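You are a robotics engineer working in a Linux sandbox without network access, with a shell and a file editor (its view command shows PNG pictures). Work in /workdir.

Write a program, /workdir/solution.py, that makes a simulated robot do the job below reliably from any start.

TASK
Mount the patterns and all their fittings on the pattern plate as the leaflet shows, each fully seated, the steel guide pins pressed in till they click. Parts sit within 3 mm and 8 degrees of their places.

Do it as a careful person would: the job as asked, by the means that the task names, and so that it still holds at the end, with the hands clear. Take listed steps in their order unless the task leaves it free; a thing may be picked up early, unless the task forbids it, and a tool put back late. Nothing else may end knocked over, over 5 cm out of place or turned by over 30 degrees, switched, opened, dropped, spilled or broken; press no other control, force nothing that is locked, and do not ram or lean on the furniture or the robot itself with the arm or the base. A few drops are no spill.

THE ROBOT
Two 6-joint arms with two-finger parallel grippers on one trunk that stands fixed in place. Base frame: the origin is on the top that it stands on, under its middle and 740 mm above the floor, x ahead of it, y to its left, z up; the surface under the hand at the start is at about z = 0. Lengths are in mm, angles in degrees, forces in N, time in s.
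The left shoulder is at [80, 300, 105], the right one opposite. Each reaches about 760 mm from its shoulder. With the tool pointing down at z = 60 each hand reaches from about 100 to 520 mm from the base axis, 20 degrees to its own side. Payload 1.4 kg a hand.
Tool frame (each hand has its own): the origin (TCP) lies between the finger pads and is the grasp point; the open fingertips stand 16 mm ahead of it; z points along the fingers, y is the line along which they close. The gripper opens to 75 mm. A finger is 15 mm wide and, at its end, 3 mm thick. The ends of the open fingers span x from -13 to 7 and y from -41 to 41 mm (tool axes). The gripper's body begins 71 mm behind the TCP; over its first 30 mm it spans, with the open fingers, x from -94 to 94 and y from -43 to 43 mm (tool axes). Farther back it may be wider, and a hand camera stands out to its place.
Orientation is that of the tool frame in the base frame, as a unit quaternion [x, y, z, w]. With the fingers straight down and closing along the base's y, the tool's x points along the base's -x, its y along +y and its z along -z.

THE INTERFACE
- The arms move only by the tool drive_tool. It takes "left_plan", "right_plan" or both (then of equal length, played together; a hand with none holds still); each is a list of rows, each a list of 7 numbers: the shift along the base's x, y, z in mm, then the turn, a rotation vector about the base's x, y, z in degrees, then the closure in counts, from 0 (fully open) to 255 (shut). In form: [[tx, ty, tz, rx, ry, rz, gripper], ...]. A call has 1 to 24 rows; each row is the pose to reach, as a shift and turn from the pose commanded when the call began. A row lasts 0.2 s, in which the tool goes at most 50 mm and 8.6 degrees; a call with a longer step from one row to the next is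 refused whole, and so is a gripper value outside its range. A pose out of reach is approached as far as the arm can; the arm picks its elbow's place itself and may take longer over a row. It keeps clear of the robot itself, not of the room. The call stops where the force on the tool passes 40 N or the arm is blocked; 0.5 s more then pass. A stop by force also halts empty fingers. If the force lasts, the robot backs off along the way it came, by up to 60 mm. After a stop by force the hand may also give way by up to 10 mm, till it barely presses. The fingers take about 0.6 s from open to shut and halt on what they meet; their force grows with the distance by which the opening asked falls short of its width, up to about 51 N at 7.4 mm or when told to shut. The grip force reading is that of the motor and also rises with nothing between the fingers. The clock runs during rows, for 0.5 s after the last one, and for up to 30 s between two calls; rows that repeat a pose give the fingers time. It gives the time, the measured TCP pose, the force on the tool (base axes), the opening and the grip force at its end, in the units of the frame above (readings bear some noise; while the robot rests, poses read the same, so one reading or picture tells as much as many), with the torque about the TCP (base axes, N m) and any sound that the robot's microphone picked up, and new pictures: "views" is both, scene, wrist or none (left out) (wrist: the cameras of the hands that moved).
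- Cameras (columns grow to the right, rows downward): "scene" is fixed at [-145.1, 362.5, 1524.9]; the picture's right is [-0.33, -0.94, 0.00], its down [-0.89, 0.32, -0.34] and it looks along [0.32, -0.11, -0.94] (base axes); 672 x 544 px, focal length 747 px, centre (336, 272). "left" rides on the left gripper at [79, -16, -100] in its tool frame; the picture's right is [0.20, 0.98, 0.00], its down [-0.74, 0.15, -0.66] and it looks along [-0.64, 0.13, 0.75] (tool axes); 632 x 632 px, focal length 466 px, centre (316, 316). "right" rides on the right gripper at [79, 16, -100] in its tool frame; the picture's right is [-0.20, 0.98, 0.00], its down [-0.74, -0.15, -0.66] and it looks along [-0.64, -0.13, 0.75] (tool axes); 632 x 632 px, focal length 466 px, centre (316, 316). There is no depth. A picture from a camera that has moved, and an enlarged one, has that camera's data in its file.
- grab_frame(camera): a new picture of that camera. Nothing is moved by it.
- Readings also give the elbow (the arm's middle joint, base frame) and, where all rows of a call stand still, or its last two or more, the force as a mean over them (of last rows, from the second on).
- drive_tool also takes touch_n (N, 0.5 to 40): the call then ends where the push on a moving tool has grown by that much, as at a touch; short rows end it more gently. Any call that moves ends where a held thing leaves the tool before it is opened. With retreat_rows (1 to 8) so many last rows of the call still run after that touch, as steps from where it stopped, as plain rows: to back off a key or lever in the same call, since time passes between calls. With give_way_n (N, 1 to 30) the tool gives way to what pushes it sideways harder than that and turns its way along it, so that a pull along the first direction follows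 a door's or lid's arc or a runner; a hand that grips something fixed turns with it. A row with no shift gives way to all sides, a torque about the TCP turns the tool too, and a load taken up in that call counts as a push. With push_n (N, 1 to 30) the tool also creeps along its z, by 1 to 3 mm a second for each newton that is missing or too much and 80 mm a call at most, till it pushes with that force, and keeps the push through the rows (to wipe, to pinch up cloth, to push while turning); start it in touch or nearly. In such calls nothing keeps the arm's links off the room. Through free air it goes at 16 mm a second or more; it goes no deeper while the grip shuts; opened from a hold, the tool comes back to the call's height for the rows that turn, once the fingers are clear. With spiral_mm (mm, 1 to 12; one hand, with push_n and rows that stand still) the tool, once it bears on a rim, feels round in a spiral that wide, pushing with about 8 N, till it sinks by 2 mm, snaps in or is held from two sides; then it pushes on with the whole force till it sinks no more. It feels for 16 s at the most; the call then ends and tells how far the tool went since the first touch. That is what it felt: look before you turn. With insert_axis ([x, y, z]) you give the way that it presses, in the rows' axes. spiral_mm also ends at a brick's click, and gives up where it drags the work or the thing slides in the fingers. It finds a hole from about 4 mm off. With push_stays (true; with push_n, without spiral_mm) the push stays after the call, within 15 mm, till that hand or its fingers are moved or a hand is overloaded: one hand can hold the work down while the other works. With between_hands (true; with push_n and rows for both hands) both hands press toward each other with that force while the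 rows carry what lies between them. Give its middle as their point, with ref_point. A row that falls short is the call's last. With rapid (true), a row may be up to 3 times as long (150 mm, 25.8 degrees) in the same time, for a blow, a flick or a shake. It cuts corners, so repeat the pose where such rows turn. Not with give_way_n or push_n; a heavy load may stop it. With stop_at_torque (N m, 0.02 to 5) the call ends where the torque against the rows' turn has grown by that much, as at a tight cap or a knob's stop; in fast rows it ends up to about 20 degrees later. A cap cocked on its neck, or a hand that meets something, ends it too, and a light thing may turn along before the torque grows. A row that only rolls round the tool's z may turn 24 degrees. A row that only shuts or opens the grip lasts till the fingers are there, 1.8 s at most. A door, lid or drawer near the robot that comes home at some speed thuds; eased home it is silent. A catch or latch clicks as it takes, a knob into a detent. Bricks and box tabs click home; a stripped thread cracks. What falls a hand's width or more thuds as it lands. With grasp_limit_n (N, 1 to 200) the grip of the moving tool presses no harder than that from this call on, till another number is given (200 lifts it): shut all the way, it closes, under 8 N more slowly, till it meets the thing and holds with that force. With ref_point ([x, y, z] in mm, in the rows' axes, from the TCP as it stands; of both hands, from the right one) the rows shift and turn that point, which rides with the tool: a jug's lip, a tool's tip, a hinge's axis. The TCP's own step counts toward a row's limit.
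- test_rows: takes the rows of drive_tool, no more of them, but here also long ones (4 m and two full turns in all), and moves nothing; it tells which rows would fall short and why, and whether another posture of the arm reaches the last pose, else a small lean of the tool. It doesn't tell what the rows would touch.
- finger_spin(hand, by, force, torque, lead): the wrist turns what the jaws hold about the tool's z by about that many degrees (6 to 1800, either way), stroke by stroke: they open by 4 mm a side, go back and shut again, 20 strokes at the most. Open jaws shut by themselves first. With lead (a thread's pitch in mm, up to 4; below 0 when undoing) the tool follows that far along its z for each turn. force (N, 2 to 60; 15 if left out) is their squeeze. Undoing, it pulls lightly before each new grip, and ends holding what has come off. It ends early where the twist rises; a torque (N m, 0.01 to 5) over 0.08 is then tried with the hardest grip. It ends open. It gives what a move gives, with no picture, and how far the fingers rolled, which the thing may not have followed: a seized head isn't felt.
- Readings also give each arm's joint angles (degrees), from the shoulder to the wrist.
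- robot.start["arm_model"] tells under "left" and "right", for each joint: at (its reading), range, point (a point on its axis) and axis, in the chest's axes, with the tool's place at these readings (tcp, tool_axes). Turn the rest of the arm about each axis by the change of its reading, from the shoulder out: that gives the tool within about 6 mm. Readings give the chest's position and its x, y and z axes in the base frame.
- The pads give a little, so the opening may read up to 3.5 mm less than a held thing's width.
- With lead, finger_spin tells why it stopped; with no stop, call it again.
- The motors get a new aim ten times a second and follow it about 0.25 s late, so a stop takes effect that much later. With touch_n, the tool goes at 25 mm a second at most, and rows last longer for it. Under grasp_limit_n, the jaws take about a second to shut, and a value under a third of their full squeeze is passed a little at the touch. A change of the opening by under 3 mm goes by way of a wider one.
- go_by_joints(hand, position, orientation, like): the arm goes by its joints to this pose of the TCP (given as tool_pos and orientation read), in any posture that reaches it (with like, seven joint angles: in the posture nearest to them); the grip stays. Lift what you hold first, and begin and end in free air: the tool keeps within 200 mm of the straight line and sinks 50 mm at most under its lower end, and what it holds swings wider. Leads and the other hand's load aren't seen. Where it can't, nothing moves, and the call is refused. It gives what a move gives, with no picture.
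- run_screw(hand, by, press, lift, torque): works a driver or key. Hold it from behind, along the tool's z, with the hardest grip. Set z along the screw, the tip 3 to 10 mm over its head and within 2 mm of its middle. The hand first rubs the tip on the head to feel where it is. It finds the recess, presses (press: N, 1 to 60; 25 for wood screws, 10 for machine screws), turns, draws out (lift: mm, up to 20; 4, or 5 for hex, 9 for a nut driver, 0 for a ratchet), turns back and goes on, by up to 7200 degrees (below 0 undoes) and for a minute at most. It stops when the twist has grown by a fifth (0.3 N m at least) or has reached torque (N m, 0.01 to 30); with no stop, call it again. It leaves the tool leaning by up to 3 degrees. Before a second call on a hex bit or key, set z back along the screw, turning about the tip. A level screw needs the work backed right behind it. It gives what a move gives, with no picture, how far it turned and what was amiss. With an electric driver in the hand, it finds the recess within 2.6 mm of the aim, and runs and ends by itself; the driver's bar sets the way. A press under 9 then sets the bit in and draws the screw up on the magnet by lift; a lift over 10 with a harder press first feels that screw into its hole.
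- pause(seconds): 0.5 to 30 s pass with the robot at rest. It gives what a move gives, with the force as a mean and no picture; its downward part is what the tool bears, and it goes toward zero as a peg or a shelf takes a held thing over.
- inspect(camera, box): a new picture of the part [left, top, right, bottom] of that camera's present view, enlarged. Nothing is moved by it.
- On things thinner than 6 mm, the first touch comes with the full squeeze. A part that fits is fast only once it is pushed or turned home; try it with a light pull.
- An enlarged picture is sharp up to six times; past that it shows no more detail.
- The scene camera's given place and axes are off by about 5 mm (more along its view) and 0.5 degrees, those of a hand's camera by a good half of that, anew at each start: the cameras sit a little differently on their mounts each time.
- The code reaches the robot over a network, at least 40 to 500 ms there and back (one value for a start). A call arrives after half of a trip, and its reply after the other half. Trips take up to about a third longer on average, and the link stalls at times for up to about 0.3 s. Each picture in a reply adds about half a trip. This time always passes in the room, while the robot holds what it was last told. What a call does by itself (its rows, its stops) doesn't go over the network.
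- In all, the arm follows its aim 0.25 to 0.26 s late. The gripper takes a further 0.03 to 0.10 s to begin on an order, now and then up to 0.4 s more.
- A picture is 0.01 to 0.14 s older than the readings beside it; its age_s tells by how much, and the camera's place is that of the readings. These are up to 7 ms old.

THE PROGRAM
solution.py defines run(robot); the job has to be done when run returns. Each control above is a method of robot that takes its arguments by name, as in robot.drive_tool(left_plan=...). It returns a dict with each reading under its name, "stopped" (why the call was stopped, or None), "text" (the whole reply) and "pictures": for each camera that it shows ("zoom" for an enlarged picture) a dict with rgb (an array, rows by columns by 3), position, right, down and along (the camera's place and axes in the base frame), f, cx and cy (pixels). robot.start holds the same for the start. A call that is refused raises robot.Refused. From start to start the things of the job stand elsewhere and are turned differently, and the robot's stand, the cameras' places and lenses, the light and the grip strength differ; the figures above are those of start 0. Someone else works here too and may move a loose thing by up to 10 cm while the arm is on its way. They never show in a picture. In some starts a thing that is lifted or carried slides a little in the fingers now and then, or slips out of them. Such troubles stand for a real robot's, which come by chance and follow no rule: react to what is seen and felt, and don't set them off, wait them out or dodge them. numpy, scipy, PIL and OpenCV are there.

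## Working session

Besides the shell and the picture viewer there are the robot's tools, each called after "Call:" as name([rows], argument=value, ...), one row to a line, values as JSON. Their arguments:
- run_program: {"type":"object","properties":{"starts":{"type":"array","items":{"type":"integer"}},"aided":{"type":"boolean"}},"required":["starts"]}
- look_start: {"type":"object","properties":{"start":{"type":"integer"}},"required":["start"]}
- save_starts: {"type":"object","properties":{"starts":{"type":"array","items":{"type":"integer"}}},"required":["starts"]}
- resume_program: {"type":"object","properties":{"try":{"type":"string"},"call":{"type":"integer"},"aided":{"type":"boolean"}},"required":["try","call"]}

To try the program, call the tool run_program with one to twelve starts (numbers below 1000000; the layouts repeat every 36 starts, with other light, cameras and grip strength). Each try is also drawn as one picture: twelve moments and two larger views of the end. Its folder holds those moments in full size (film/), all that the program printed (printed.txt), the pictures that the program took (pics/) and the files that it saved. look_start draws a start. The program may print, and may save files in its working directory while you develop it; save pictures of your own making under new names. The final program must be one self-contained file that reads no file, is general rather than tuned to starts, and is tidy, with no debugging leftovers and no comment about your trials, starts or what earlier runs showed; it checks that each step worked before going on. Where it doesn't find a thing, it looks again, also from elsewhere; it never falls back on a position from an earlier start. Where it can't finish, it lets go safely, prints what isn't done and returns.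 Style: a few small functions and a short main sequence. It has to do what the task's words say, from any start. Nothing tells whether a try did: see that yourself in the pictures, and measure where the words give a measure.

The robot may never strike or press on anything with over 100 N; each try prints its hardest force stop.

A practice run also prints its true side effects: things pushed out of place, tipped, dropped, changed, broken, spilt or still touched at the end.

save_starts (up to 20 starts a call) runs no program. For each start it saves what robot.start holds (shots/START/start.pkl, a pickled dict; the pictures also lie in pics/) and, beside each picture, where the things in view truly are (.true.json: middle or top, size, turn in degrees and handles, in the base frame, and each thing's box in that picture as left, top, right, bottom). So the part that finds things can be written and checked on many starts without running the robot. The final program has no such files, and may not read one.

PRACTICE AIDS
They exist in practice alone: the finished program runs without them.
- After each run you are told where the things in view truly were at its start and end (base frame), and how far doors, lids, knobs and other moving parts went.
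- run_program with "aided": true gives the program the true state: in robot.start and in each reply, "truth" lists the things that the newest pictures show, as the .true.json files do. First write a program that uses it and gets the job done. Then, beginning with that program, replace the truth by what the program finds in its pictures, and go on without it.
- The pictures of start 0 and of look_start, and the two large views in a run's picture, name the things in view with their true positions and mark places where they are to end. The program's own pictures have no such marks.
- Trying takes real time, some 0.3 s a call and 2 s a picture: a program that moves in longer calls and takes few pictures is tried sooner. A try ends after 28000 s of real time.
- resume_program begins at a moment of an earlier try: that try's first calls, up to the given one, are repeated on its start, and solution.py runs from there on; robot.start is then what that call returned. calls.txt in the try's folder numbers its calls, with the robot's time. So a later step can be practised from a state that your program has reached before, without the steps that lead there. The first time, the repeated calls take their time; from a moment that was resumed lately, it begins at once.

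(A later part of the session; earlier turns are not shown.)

Call:
run_program(starts=[0,3,4,6,10,21,22])

```text
start 0: the program ran to its end; ended at 183 s after 99 calls; force stops 0; side effects: none; picture: runs/013_start0/film.png
truly, at the start (base frame, mm): flange pattern middle [271.0, 380.0, 17.0], turned 100.0 degrees; wheel pattern middle [398.0, 654.0, 16.0], turned 43.0 degrees; bearing pattern middle [381.0, 383.0, 25.0], turned 74.0 degrees; lever pattern middle [616.0, 411.0, 16.0], turned 152.0 degrees; sprue base middle [509.0, 19.0, 13.0], turned 135.0 degrees; runner bar middle [224.0, 547.0, 12.0], turned 110.0 degrees; runner bar middle [496.0, 494.0, 12.0], turned -180.0 degrees; gate block middle [289.0, -127.0, 9.0], turned -97.0 degrees; gate block middle [131.0, 3.0, 9.0], turned -137.0 degrees; gate block middle [601.0, -269.0, 9.0], turned -162.0 degrees; gate block middle [187.0, 21.0, 9.0], turned 173.0 degrees; core print middle [366.0, -368.0, 16.0], turned -62.0 degrees; core print middle [129.0, -93.0, 16.0], turned -13.0 degrees; core print middle [398.0, -123.0, 16.0], turned -45.0 degrees; riser pin middle [568.0, -170.0, 31.0], turned -110.0 degrees; riser pin middle [543.0, -409.0, 31.0], turned -20.0 degrees
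truly, at the end (base frame, mm): flange pattern middle [271.0, 380.0, 17.0], turned 100.0 degrees; wheel pattern middle [398.0, 654.0, 16.0], turned 43.0 degrees; bearing pattern middle [381.0, 383.0, 25.0], turned 74.0 degrees; lever pattern middle [616.0, 411.0, 16.0], turned 152.0 degrees; sprue base middle [509.0, 19.0, 13.0], turned 135.0 degrees; runner bar middle [224.0, 547.0, 12.0], turned 110.0 degrees; runner bar middle [496.0, 494.0, 12.0], turned -180.0 degrees; gate block middle [289.0, -127.0, 9.0], turned -97.0 degrees; gate block middle [131.0, 3.0, 9.0], turned -137.0 degrees; gate block middle [601.0, -269.0, 9.0], turned -162.0 degrees; gate block middle [187.0, 21.0, 9.0], turned 173.0 degrees; core print middle [366.0, -368.0, 16.0], turned -62.0 degrees; core print middle [129.0, -93.0, 16.0], turned -13.0 degrees; core print middle [398.0, -123.0, 16.0], turned -45.0 degrees; riser pin middle [568.0, -170.0, 31.0], turned -110.0 degrees; riser pin middle [543.0, -409.0, 31.0], turned -20.0 degrees
9 12 4
10 12 6
[1.41 1.23 1.3  1.12 1.5  1.19]

start 3: the program ran to its end; ended at 174 s after 100 calls; force stops 0; side effects: none; picture: runs/013_start3/film.png
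truly, at the start (base frame, mm): flange pattern middle [110.0, 463.0, 17.0], turned 107.0 degrees; wheel pattern middle [114.0, 750.0, 16.0], turned -147.0 degrees; bearing pattern middle [323.0, 541.0, 25.0], turned -98.0 degrees; sprue base middle [642.0, -4.0, 13.0], turned -129.0 degrees; runner bar middle [190.0, 589.0, 12.0], turned -18.0 degrees; runner bar middle [467.0, 609.0, 12.0], turned 161.0 degrees; gate block middle [102.0, -85.0, 9.0], turned 156.0 degrees; gate block middle [146.0, 58.0, 9.0], turned 32.0 degrees; gate block middle [363.0, -203.0, 9.0], turned 2.0 degrees; gate block middle [364.0, -5.0, 9.0], turned 70.0 degrees; core print middle [445.0, 3.0, 16.0], turned 131.0 degrees; core print middle [253.0, 24.0, 16.0], turned 100.0 degrees; core print middle [459.0, 322.0, 16.0], turned -12.0 degrees; riser pin middle [479.0, 154.0, 31.0], turned 65.0 degrees; sprue pin middle [511.0, -21.0, 41.0], turned -20.0 degrees; guide pin middle [119.0, -5.0, 32.0], turned -67.0 degrees
truly, at the end (base frame, mm): flange pattern middle [110.0, 463.0, 17.0], turned 107.0 degrees; wheel pattern middle [114.0, 750.0, 16.0], turned -147.0 degrees; bearing pattern middle [323.0, 541.0, 25.0], turned -98.0 degrees; lever pattern middle [415.0, 764.0, 16.0], turned 80.0 degrees; sprue base middle [642.0, -4.0, 13.0], turned -129.0 degrees; runner bar middle [190.0, 589.0, 12.0], turned -18.0 degrees; runner bar middle [467.0, 609.0, 12.0], turned 161.0 degrees; gate block middle [102.0, -85.0, 9.0], turned 156.0 degrees; gate block middle [146.0, 58.0, 9.0], turned 32.0 degrees; gate block middle [363.0, -203.0, 9.0], turned 2.0 degrees; core print middle [445.0, 3.0, 16.0], turned 131.0 degrees; riser pin middle [297.0, -220.0, 14.0], turned 177.0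 degrees; sprue pin middle [511.0, -21.0, 41.0], turned -20.0 degrees; guide pin middle [119.0, -5.0, 32.0], turned -67.0 degrees; guide pin middle [13.0, 84.0, 32.0], turned -38.0 degrees; pattern plate middle [300.0, 270.0, 17.0], turned -90.0 degrees
9 12 4
10 12 7
[3.23 3.11 5.04 1.22 1.64 1.44]

start 4: the program crashed; ended at 171 s after 99 calls; force stops 0; side effects: none; picture: runs/013_start4/film.png
truly, at the start (base frame, mm): flange pattern middle [169.0, 414.0, 17.0], turned 46.0 degrees; wheel pattern middle [487.0, 558.0, 16.0], turned -44.0 degrees; bearing pattern middle [516.0, 356.0, 25.0], turned -131.0 degrees; lever pattern middle [585.0, 534.0, 16.0], turned -91.0 degrees; sprue base middle [87.0, -85.0, 13.0], turned 1.0 degrees; runner bar middle [341.0, 510.0, 12.0], turned -131.0 degrees; runner bar middle [537.0, 715.0, 12.0], turned -131.0 degrees; gate block middle [493.0, -57.0, 9.0], turned -5.0 degrees; gate block middle [526.0, 183.0, 9.0], turned -85.0 degrees; gate block middle [585.0, -101.0, 9.0], turned -150.0 degrees; gate block middle [148.0, -186.0, 9.0], turned 162.0 degrees; core print middle [378.0, -270.0, 16.0], turned 142.0 degrees; core print middle [201.0, -219.0, 11.0], turned -90.0 degrees; core print middle [278.0, -17.0, 16.0], turned 77.0 degrees; riser pin middle [185.0, -22.0, 31.0], turned -39.0 degrees; riser pin middle [172.0, -110.0, 31.0], turned -145.0 degrees
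truly, at the end (base frame, mm): flange pattern middle [169.0, 414.0, 17.0], turned 46.0 degrees; wheel pattern middle [487.0, 558.0, 16.0], turned -44.0 degrees; bearing pattern middle [516.0, 356.0, 25.0], turned -131.0 degrees; lever pattern middle [585.0, 534.0, 16.0], turned -91.0 degrees; runner bar middle [341.0, 510.0, 12.0], turned -131.0 degrees; runner bar middle [537.0, 715.0, 12.0], turned -131.0 degrees; gate block middle [493.0, -57.0, 9.0], turned -5.0 degrees; gate block middle [526.0, 183.0, 9.0], turned -85.0 degrees; gate block middle [585.0, -101.0, 9.0], turned -150.0 degrees; gate block middle [148.0, -186.0, 9.0], turned 162.0 degrees; core print middle [378.0, -270.0, 16.0], turned 142.0 degrees; core print middle [201.0, -219.0, 11.0], turned -90.0 degrees; sprue pin middle [366.0, -54.0, 41.0], turned -151.0 degrees; guide pin middle [332.0, -266.0, 32.0], turned -92.0 degrees; guide pin middle [658.0, -35.0, 32.0], turned -85.0 degrees
0 12 3
0 12 4
Traceback (most recent call last):
ValueError: not enough values to unpack (expected 2, got 1)

During handling of the above exception, another exception occurred:

Traceback (most recent call last):
  File "solution.py", line 897, in run
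    s=adjust(b.arms,b.sightings); print(s.fun[:6*len(b.sightings)].reshape(-1,6).std(0))
  File "solution.py", line 710, in adjust
    q, measured = np.array([s.q for s in sightings]), inv([s.local for s in sightings])
                                                      ~~~^^^^^^^^^^^^^^^^^^^^^^^^^^^^^^
numpy.linalg.LinAlgError: 1-dimensional array given. Array must be at least two-dimensional

start 6: the program crashed; ended at 78 s after 37 calls; force stops 0; side effects: none; picture: runs/013_start6/film.png
truly, at the start (base frame, mm): flange pattern middle [168.0, -40.0, 17.0], turned 104.0 degrees; wheel pattern middle [371.0, 162.0, 16.0], turned -19.0 degrees; bearing pattern middle [329.0, 306.0, 25.0], turned 179.0 degrees; lever pattern middle [696.0, 259.0, 16.0], turned -65.0 degrees; sprue base middle [613.0, -355.0, 13.0], turned -138.0 degrees; runner bar middle [211.0, 198.0, 12.0], turned -13.0 degrees; runner bar middle [445.0, 407.0, 12.0], turned -11.0 degrees; gate block middle [353.0, -307.0, 9.0], turned 112.0 degrees; gate block middle [329.0, -363.0, 9.0], turned 78.0 degrees; gate block middle [281.0, -333.0, 9.0], turned -103.0 degrees; core print middle [521.0, -278.0, 16.0], turned -46.0 degrees; core print middle [107.0, -493.0, 16.0], turned 17.0 degrees; core print middle [326.0, -587.0, 16.0], turned 81.0 degrees; riser pin middle [272.0, -606.0, 31.0], turned 144.0 degrees; riser pin middle [599.0, -442.0, 31.0], turned 42.0 degrees; sprue pin middle [551.0, -509.0, 12.0], turned 92.0 degrees
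truly, at the end (base frame, mm): flange pattern middle [168.0, -40.0, 17.0], turned 104.0 degrees; wheel pattern middle [371.0, 162.0, 16.0], turned -19.0 degrees; bearing pattern middle [329.0, 306.0, 25.0], turned 179.0 degrees; lever pattern middle [696.0, 259.0, 16.0], turned -65.0 degrees; sprue base middle [613.0, -355.0, 13.0], turned -138.0 degrees; runner bar middle [445.0, 407.0, 12.0], turned -11.0 degrees; gate block middle [353.0, -307.0, 9.0], turned 112.0 degrees; gate block middle [329.0, -363.0, 9.0], turned 78.0 degrees; gate block middle [518.0, -196.0, 9.0], turned 134.0 degrees; gate block middle [281.0, -333.0, 9.0], turned -103.0 degrees; core print middle [521.0, -278.0, 16.0], turned -46.0 degrees; core print middle [107.0, -493.0, 16.0], turned 17.0 degrees; core print middle [326.0, -587.0, 16.0], turned 81.0 degrees; riser pin middle [272.0, -606.0, 31.0], turned 144.0 degrees; riser pin middle [599.0, -442.0, 31.0], turned 42.0 degrees; sprue pin middle [551.0, -509.0, 12.0], turned 92.0 degrees
10 5 11
Traceback (most recent call last):
  File "solution.py", line 896, in run
    b.park(arm)
    ~~~~~~^^^^^
  File "solution.py", line 771, in park
    self.travel(arm, q, room)
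    ~~~~~~~~~~~^^^^^^^^^^^^^^
  File "solution.py", line 764, in travel
    raise Failure("no free way for the arm")
<run_path>.Failure: no free way for the arm

start 10: the program ran to its end; ended at 176 s after 99 calls; force stops 0; side effects: none; picture: runs/013_start10/film.png
truly, at the start (base frame, mm): flange pattern middle [118.0, 521.0, 17.0], turned -44.0 degrees; wheel pattern middle [457.0, 554.0, 16.0], turned 74.0 degrees; bearing pattern middle [403.0, 459.0, 25.0], turned -10.0 degrees; lever pattern middle [572.0, 547.0, 16.0], turned -64.0 degrees; sprue base middle [571.0, -47.0, 13.0], turned -144.0 degrees; runner bar middle [106.0, 625.0, 12.0], turned -2.0 degrees; runner bar middle [603.0, 680.0, 12.0], turned 32.0 degrees; gate block middle [240.0, -25.0, 9.0], turned 53.0 degrees; gate block middle [300.0, -7.0, 9.0], turned -100.0 degrees; gate block middle [197.0, 270.0, 9.0], turned -96.0 degrees; gate block middle [365.0, -69.0, 9.0], turned 169.0 degrees; core print middle [398.0, -291.0, 16.0], turned -173.0 degrees; core print middle [402.0, -197.0, 25.0], turned 21.0 degrees; core print middle [148.0, 264.0, 16.0], turned -148.0 degrees; riser pin middle [338.0, -133.0, 40.0], turned -62.0 degrees; riser pin middle [150.0, -136.0, 31.0], turned -9.0 degrees
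truly, at the end (base frame, mm): flange pattern middle [118.0, 521.0, 17.0], turned -44.0 degrees; wheel pattern middle [457.0, 554.0, 16.0], turned 74.0 degrees; bearing pattern middle [403.0, 459.0, 25.0], turned -10.0 degrees; lever pattern middle [572.0, 547.0, 16.0], turned -64.0 degrees; sprue base middle [571.0, -47.0, 13.0], turned -144.0 degrees; runner bar middle [106.0, 625.0, 12.0], turned -2.0 degrees; runner bar middle [603.0, 680.0, 12.0], turned 32.0 degrees; gate block middle [240.0, -25.0, 9.0], turned 53.0 degrees; gate block middle [300.0, -7.0, 9.0], turned -100.0 degrees; gate block middle [197.0, 270.0, 9.0], turned -96.0 degrees; gate block middle [365.0, -69.0, 9.0], turned 169.0 degrees; core print middle [398.0, -291.0, 16.0], turned -173.0 degrees; core print middle [402.0, -197.0, 25.0], turned 21.0 degrees; riser pin middle [338.0, -133.0, 40.0], turned -62.0 degrees; riser pin middle [150.0, -136.0, 31.0], turned -9.0 degrees; sprue pin middle [599.0, -146.0, 41.0], turned -9.0 degrees
9 12 4
10 12 6
[1.39 1.48 1.14 0.89 0.98 1.07]

start 21: the program ran to its end; ended at 198 s after 101 calls; force stops 0; side effects: none; picture: runs/013_start21/film.png
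truly, at the start (base frame, mm): flange pattern middle [140.0, 103.0, 17.0], turned -57.0 degrees; wheel pattern middle [348.0, 217.0, 16.0], turned 101.0 degrees; bearing pattern middle [456.0, 196.0, 25.0], turned -131.0 degrees; lever pattern middle [632.0, 136.0, 16.0], turned -18.0 degrees; sprue base middle [400.0, -620.0, 13.0], turned 97.0 degrees; runner bar middle [337.0, 368.0, 12.0], turned -86.0 degrees; runner bar middle [602.0, 341.0, 12.0], turned -167.0 degrees; gate block middle [196.0, -474.0, 9.0], turned -138.0 degrees; gate block middle [162.0, -86.0, 9.0], turned -114.0 degrees; gate block middle [490.0, -176.0, 9.0], turned 167.0 degrees; gate block middle [483.0, -373.0, 9.0], turned -49.0 degrees; core print middle [293.0, -332.0, 16.0], turned 99.0 degrees; core print middle [217.0, -403.0, 16.0], turned -148.0 degrees; core print middle [91.0, -91.0, 16.0], turned -16.0 degrees; riser pin middle [223.0, -305.0, 31.0], turned 67.0 degrees; riser pin middle [501.0, -231.0, 31.0], turned 86.0 degrees
truly, at the end (base frame, mm): flange pattern middle [140.0, 103.0, 17.0], turned -57.0 degrees; bearing pattern middle [456.0, 196.0, 25.0], turned -131.0 degrees; lever pattern middle [632.0, 136.0, 16.0], turned -18.0 degrees; sprue base middle [400.0, -620.0, 13.0], turned 97.0 degrees; runner bar middle [602.0, 341.0, 12.0], turned -167.0 degrees; gate block middle [196.0, -474.0, 9.0], turned -138.0 degrees; gate block middle [162.0, -86.0, 9.0], turned -114.0 degrees; gate block middle [490.0, -176.0, 9.0], turned 167.0 degrees; gate block middle [483.0, -373.0, 9.0], turned -49.0 degrees; core print middle [293.0, -332.0, 16.0], turned 99.0 degrees; core print middle [217.0, -403.0, 16.0], turned -148.0 degrees; core print middle [91.0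, -91.0, 16.0], turned -16.0 degrees; riser pin middle [223.0, -305.0, 31.0], turned 67.0 degrees; riser pin middle [501.0, -231.0, 31.0], turned 86.0 degrees; sprue pin middle [559.0, -435.0, 12.0], turned 91.0 degrees; guide pin middle [294.0, -382.0, 32.0], turned -147.0 degrees
10 12 4
9 12 7
[1.18 1.25 0.92 0.73 0.98 1.01]

start 22: the program ran to its end; ended at 175 s after 99 calls; force stops 0; side effects: none; picture: runs/013_start22/film.png
truly, at the start (base frame, mm): flange pattern middle [157.0, -20.0, 17.0], turned 94.0 degrees; bearing pattern middle [132.0, 132.0, 25.0], turned 19.0 degrees; lever pattern middle [419.0, 95.0, 16.0], turned 68.0 degrees; sprue base middle [676.0, -531.0, 13.0], turned -130.0 degrees; runner bar middle [545.0, 173.0, 12.0], turned 172.0 degrees; runner bar middle [471.0, 327.0, 12.0], turned 10.0 degrees; gate block middle [188.0, -385.0, 9.0], turned -20.0 degrees; gate block middle [229.0, -465.0, 9.0], turned 23.0 degrees; gate block middle [178.0, -547.0, 9.0], turned 25.0 degrees; gate block middle [499.0, -141.0, 9.0], turned -17.0 degrees; core print middle [118.0, -227.0, 16.0], turned -68.0 degrees; core print middle [305.0, -449.0, 16.0], turned 4.0 degrees; core print middle [584.0, -621.0, 16.0], turned 92.0 degrees; riser pin middle [658.0, -395.0, 31.0], turned -15.0 degrees; riser pin middle [237.0, -648.0, 31.0], turned 172.0 degrees; sprue pin middle [451.0, -436.0, 41.0], turned 121.0 degrees
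truly, at the end (base frame, mm): flange pattern middle [157.0, -20.0, 17.0], turned 94.0 degrees; wheel pattern middle [317.0, 192.0, 16.0], turned -93.0 degrees; lever pattern middle [419.0, 95.0, 16.0], turned 68.0 degrees; sprue base middle [676.0, -531.0, 13.0], turned -130.0 degrees; runner bar middle [545.0, 173.0, 12.0], turned 172.0 degrees; runner bar middle [471.0, 327.0, 12.0], turned 10.0 degrees; gate block middle [188.0, -385.0, 9.0], turned -20.0 degrees; gate block middle [229.0, -465.0, 9.0], turned 23.0 degrees; gate block middle [178.0, -547.0, 9.0], turned 25.0 degrees; gate block middle [499.0, -141.0, 9.0], turned -17.0 degrees; core print middle [118.0, -227.0, 16.0], turned -68.0 degrees; core print middle [305.0, -449.0, 16.0], turned 4.0 degrees; core print middle [584.0, -621.0, 16.0], turned 92.0 degrees; riser pin middle [658.0, -395.0, 31.0], turned -15.0 degrees; riser pin middle [237.0, -648.0, 31.0], turned 172.0 degrees; sprue pin middle [451.0, -436.0, 41.0], turned 121.0 degrees
2 12 3
10 12 6
[1.02 1.77 2.19 4.45 1.57 2.13]
```

```bash
cd /workdir && ls -la && ls src dev && wc -l src/*.py && cat build.sh && cat src/a_geom.py src/b_shapes.py
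```

```text
total 84
drwxr-xr-x  9 agent agent  4096 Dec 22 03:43 .
drwxr-xr-x 22 root  root   4096 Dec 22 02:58 ..
-rwxr-xr-x  1 agent agent   167 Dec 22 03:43 build.sh
drwxr-xr-x  3 agent agent  4096 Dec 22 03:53 dev
-rw-r--r--  1 agent agent   525 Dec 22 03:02 mont.py
drwxr-xr-x  2 agent agent  4096 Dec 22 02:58 pics
drwxr-xr-x 28 agent agent  4096 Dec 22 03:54 runs
drwxr-xr-x 26 agent agent  4096 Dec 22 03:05 shots
-rw-r--r--  1 agent agent 40746 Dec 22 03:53 solution.py
drwxr-xr-x  2 agent agent  4096 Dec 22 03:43 src
drwxr-xr-x  3 agent agent  4096 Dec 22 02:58 start0
drwxr-xr-x  2 agent agent  4096 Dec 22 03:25 v
dev:
__pycache__
cal2.py
calfit.py
cover.py
ed.py
exp1.py
exp2.py
gview.py
kin.py
lib.py
plate0.py
rec.py
rect.py
shape.py
tap.py

src:
a_geom.py
b_shapes.py
c_vision.py
d_arm.py
e_room.py
f_survey.py
  101 src/a_geom.py
  158 src/b_shapes.py
  224 src/c_vision.py
  107 src/d_arm.py
   85 src/e_room.py
  193 src/f_survey.py
  868 total
#!/bin/bash
# build.sh [dev files...]
cd /workdir; cat src/*.py "$@" > solution.py; python3 -c "import ast;ast.parse(open('solution.py').read())" && wc -l solution.py
"""Mount the patterns and their fittings on the pattern plate, in the leaflet's order.

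Lengths are in mm and angles in degrees. A pose is a 4 x 4 matrix; joints are
(yaw, shoulder, elbow, wrist pitch, wrist swing, roll).
"""
from dataclasses import dataclass, field

import cv2
import numpy as np
from numpy.linalg import inv, norm
from scipy.optimize import least_squares
from scipy.spatial.transform import Rotation

# ---------------------------------------------------------------- geometry

X, Y, Z = 0, 1, 2


def rot(axis, degrees):
    """Rotation matrices about one axis, for any array of angles."""
    angle = np.radians(degrees)
    i, j = (axis + 1) % 3, (axis + 2) % 3
    R = np.zeros(np.shape(angle) + (3, 3))
    R[..., axis, axis] = 1
    R[..., i, i] = R[..., j, j] = np.cos(angle)
    R[..., j, i], R[..., i, j] = np.sin(angle), -np.sin(angle)
    return R


def pose(p=(0, 0, 0), R=np.eye(3)):
    T = np.zeros(np.broadcast_shapes(np.shape(R)[:-2], np.shape(p)[:-1]) + (4, 4))
    T[..., :3, :3], T[..., :3, 3], T[..., 3, 3] = R, p, 1
    return T


def flat(x, y, z=0, yaw=0):
    return pose((x, y, z), rot(Z, yaw))


def lifted(T, dz):
    return pose(np.multiply.outer(dz, (0, 0, 1))) @ T


def apply(T, points):
    return np.asarray(points, float) @ np.swapaxes(T[..., :3, :3], -1, -2) + T[..., None, :3, 3]


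def twist(d):
    """The pose of a shift and a rotation vector."""
    d = np.asarray(d, float)
    return pose(d[..., :3], Rotation.from_rotvec(d[..., 3:], degrees=True).as_matrix())


def untwist(T):
    return np.concatenate([T[..., :3, 3], Rotation.from_matrix(T[..., :3, :3]).as_rotvec(degrees=True)], -1)


def gap(A, B):
    """Shift and turn from pose A to pose B, in the axes they are given in."""
    return untwist(pose(B[..., :3, 3] - A[..., :3, 3], B[..., :3, :3] @ np.swapaxes(A[..., :3, :3], -1, -2)))


def yaw_of(T):
    return np.degrees(np.arctan2(T[0, 1] * -1, T[1, 1]))


# -------------------------------------------------------------- kinematics

SHOULDER, UPPER_ARM, FOREARM, WRIST, HAND = (20, 0, 105), 264, (-60, 0, 245), 74, (44, 0, 166.3)


def links(q):
    """Poses of upper arm, forearm, wrist and tool in the frame of an arm's foot."""
    q = np.asarray(q, float)
    upper = pose(R=rot(Z, q[..., 0])) @ pose(SHOULDER, rot(Y, q[..., 1]))
    fore = upper @ pose((0, 0, UPPER_ARM), rot(Y, q[..., 2]))
    wrist = fore @ pose(FOREARM, rot(Y, q[..., 3]))
    return upper, fore, wrist, wrist @ pose((0, 0, WRIST), rot(X, q[..., 4]) @ rot(Z, q[..., 5])) @ pose(HAND)


def joints_for(T):
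    """Joints that put the tool at T, in the frame of an arm's foot; NaN where it is too far."""
    R = T[..., :3, :3]
    w = T[..., :3, 3] - R @ HAND
    yaw = np.degrees(np.arctan2(w[..., 1], w[..., 0]))
    M = rot(Z, -yaw) @ R
    pitch = np.arctan2(M[..., 0, 2], M[..., 2, 2]) % (2 * np.pi)
    r = np.hypot(w[..., 0], w[..., 1]) - SHOULDER[0] - WRIST * np.sin(pitch)
    z = w[..., 2] - SHOULDER[2] - WRIST * np.cos(pitch)
    fore = norm(FOREARM)
    cosine = (r * r + z * z - UPPER_ARM ** 2 - fore ** 2) / (2 * UPPER_ARM * fore)
    bend = np.arccos(np.where(abs(cosine) < 1, cosine, np.nan))
    shoulder = np.arctan2(r, z) - np.arctan2(fore * np.sin(bend), UPPER_ARM + fore * np.cos(bend))
    elbow = bend + np.arctan2(-FOREARM[0], FOREARM[2])
    swing, roll = np.arcsin(np.clip(-M[..., 1, 2], -1, 1)), np.arctan2(M[..., 1, 0], M[..., 1, 1])
    return np.degrees(np.stack([np.radians(yaw), shoulder, elbow, pitch - shoulder - elbow, swing, roll], -1))


def pointing(yaw, tilt):
    """Fingers down, leaning by tilt toward the heading yaw, and closing across it."""
    return rot(Z, yaw) @ rot(Y, 180 - np.asarray(tilt))


# ------------------------------------------------------------------ shapes

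PLATE_TOP, RECESS_FLOOR, PLAY, RACK_TOP = 20, 14, 0.85, 20
PEG = 11
RING = rot(Z, np.arange(0, 360, 10))[:, :, X]


def circle(x, y, radius, z=0):
    return RING * radius + (x, y, z)


def box(x, y, length, width, corner=0.01):
    """The four corner circles of a rounded rectangle."""
    return [(x + i * (length / 2 - corner), y + j * (width / 2 - corner), corner) for i in (-1, 1) for j in (-1, 1)]


def border(circles, grow=0):
    """The convex outline round some circles, counter-clockwise."""
    points = np.vstack([circle(x, y, r + grow) for x, y, r in circles])
    return points[cv2.convexHull(points[:, :2].astype(np.float32), returnPoints=False)[:, 0]]


def slab(circles, top, bottom=0, bevel=1):
    return np.vstack([border(circles, grow) + (0, 0, z) for grow, z in ((0, bottom), (0, top - bevel), (-bevel, top))])


def lathe(*profile):
    return np.vstack([circle(0, 0, r, z) for r, z in profile])


def arch(radius, width, bottom, top):
    half = circle(0, 0, radius)[:19]
    side = np.vstack([np.c_[half[:, X], half[:, Z], half[:, Y] + top - radius], [(-radius, 0, bottom), (radius, 0, bottom)]])
    return np.vstack([side + (0, y, 0) for y in (-width / 2, width / 2)])


def pin(peg, *profile):
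    return [lathe(*profile), lathe((peg - 1, 0), (peg, 1), (peg, profile[0][1]))]


@dataclass
class Shape:
    colour: str
    solids: list  # convex point sets, the foot at z = 0
    hole: tuple = None  # x and z of the mouth of its hole
    symmetry: int = 360  # the least turn after which it looks the same; 0 if it is round


SHAPES = {
    "sprue base": Shape("yellow", [slab([(0, 0, 23)], 25)], (0, 25), 0),
    "runner bar": Shape("yellow", [slab(box(-8.5, 0, 124, 18, 1.2), 20), slab([(53.5, 0, 17)], 23)], (53.5, 23)),
    "gate block": Shape("yellow", [slab(box(0, 0, 18, 26, 1.2), 18)], None, 180),
    "flange pattern": Shape("red", [slab([(0, 0, 26), (37, 0, 11), (-37, 0, 11)], 18), slab([(0, 0, 19)], 34, 18),
                                    slab([(37, 0, 7.3)], 21.5, 18), slab([(-37, 0, 7.3)], 21.5, 18)], (0, 34), 180),
    "wheel pattern": Shape("red", [slab([(0, 0, 28)], 27.5, 0, 2), slab([(0, 0, 14)], 31, 27)], (0, 31), 0),
    "bearing pattern": Shape("red", [slab(box(0, 0, 92, 36, 1.2), 16), arch(24.5, 29, 16, 50),
                                     slab([(36.6, 0, 7)], 20, 16), slab([(-36.6, 0, 7)], 20, 16)], None, 180),
    "lever pattern": Shape("red", [slab([(-22.5, 0, 22), (32.5, 0, 12)], 18), slab([(-22.5, 0, 17)], 31, 18),
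                                   slab([(32.5, 0, 8.4)], 24, 18)], (-22.5, 31)),
    "core print": Shape("black", pin(6.1, (11.5, PEG), (10.5, 30), (9.5, 31)), None, 0),
    "sprue pin": Shape("green", pin(6.1, (13.5, PEG), (10.5, 80), (9.5, 81)), None, 0),
    "riser pin": Shape("blue", pin(6.1, (15, PEG), (13.5, 53), (11, 59), (6, 61.5), (1, 62)), None, 0),
    "guide pin": Shape("steel", pin(5, (8, 12), (8, 52), (4, 64)), None, 0),
    "bush": Shape("black", [slab([(0, 0, 14)], 14)], (0, 14), 0),
    "plate": Shape("white", [slab(box(0, 0, 380, 220), PLATE_TOP, 0, 0)]),
    "rack": Shape("wood", [slab(box(0, 0, 253, 122), RACK_TOP, 0, 0)], None, 180),
    "leaflet": Shape("white", [np.array([(147 * s, y, 263 * s) for s in (k / 20, (k + 1) / 20) for y in (-210, 210)])
                               for k in range(20)] + [slab(box(95, 0, 190, 420), 3, 0, 0)]),
}
RACK_HOLES = [(x, y, RACK_TOP) for x in (-97.5, -32.5, 32.5, 97.5) for y in (-32.5, 32.5)]
BUSHES = [(163, 83), (-163, -83)]

# Where the parts of leaflet steps 2 to 4 lie on the plate: x, y and turn.
RECESSES = [
    ("runner bar", 94.5, 0, 0), ("runner bar", -94.5, 0, 180), ("sprue base", 0, 0, 0),
    ("flange pattern", -78, 62, 0), ("wheel pattern", 78, 64, 0),
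    ("bearing pattern", -78, -55, 0), ("lever pattern", 100.5, -58.5, 0),
    *[("gate block", x, y, 0) for x in (-78, 78) for y in (-22.8, 22.8)],
]


def along(polygon, step):
    """Evenly spaced places on a closed polygon: for each, its side and how far along it lies."""
    lengths = norm(np.roll(polygon, -1, 0) - polygon, axis=1) + 1e-9
    ends = np.cumsum(lengths)
    places = np.arange(step / 2, ends[-1], step)
    side = np.searchsorted(ends, places)
    return side, 1 - (ends[side] - places) / lengths[side]


def between(polygon, side, share):
    return polygon[side] + (np.roll(polygon, -1, 0) - polygon)[side] * share[:, None]


def normals(polygon):
    """Outward normals of the sides of a counter-clockwise polygon."""
    d = (np.roll(polygon, -1, 0) - polygon)[:, :2]
    return np.c_[d[:, Y], -d[:, X]] / (norm(d, axis=1, keepdims=True) + 1e-9)


def outside(polygon, points):
    """About how far the points lie outside a convex polygon; negative inside."""
    n = normals(polygon)
    return (points[:, :2] @ n.T - (n * polygon[:, :2]).sum(1)).max(1)


def recess_edge():
    """Points round the blue recess in the plate's top, and their outward directions."""
    feet = [apply(flat(x, y, 0, turn), solid[solid[:, Z] == 0])
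            for kind, x, y, turn in RECESSES for solid in SHAPES[kind].solids]
    outlines = [border([(x, y, PLAY) for x, y, _ in foot]) for foot in feet if len(foot)]
    points, outward = [], []
    for outline in outlines:
        side, share = along(outline, 3)
        p = between(outline, side, share)
        free = np.all([outside(other, p) > 2 for other in outlines if other is not outline], 0)
        points.append(p[free] + (0, 0, PLATE_TOP))
        outward.append(normals(outline)[side][free])
    return np.vstack(points), np.pad(np.vstack(outward), ((0, 0), (0, 1)))


RECESS_EDGE, RECESS_OUTWARD = recess_edge()


@dataclass(eq=False)
class Thing:
    kind: str
    pose: np.ndarray
    floor: float = -10  # what lies below this height is sunk into something
    score: float = 0

    @property
    def shape(self):
        return SHAPES[self.kind]

    @property
    def solids(self):
        return [apply(self.pose, solid) for solid in self.shape.solids]

    @property
    def middle(self):
        points = np.vstack(self.shape.solids)
        return apply(self.pose, [(points.min(0) + points.max(0)) / 2])[0]


def block(xs, ys, z):
    return [(x, y, z) for x in xs for y in ys]


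def gripper_solids(opening):
    """The fingers and the body of a gripper in its tool frame, as pairs of rectangles."""
    cuts = [(16, -9, 3), (-12, -32, 8), (-59, -90, 25)]
    fingers = [[block((back, 5), (side * opening / 2, side * (opening / 2 + thick)), z) for z, back, thick in pair]
               for side in (-1, 1) for pair in (cuts[:2], cuts[1:])]
    half = max(45, opening / 2 + 32)
    return np.array(fingers + [[block((-100, 6), (-half, half), z) for z in (-59, -95)]], float)
```

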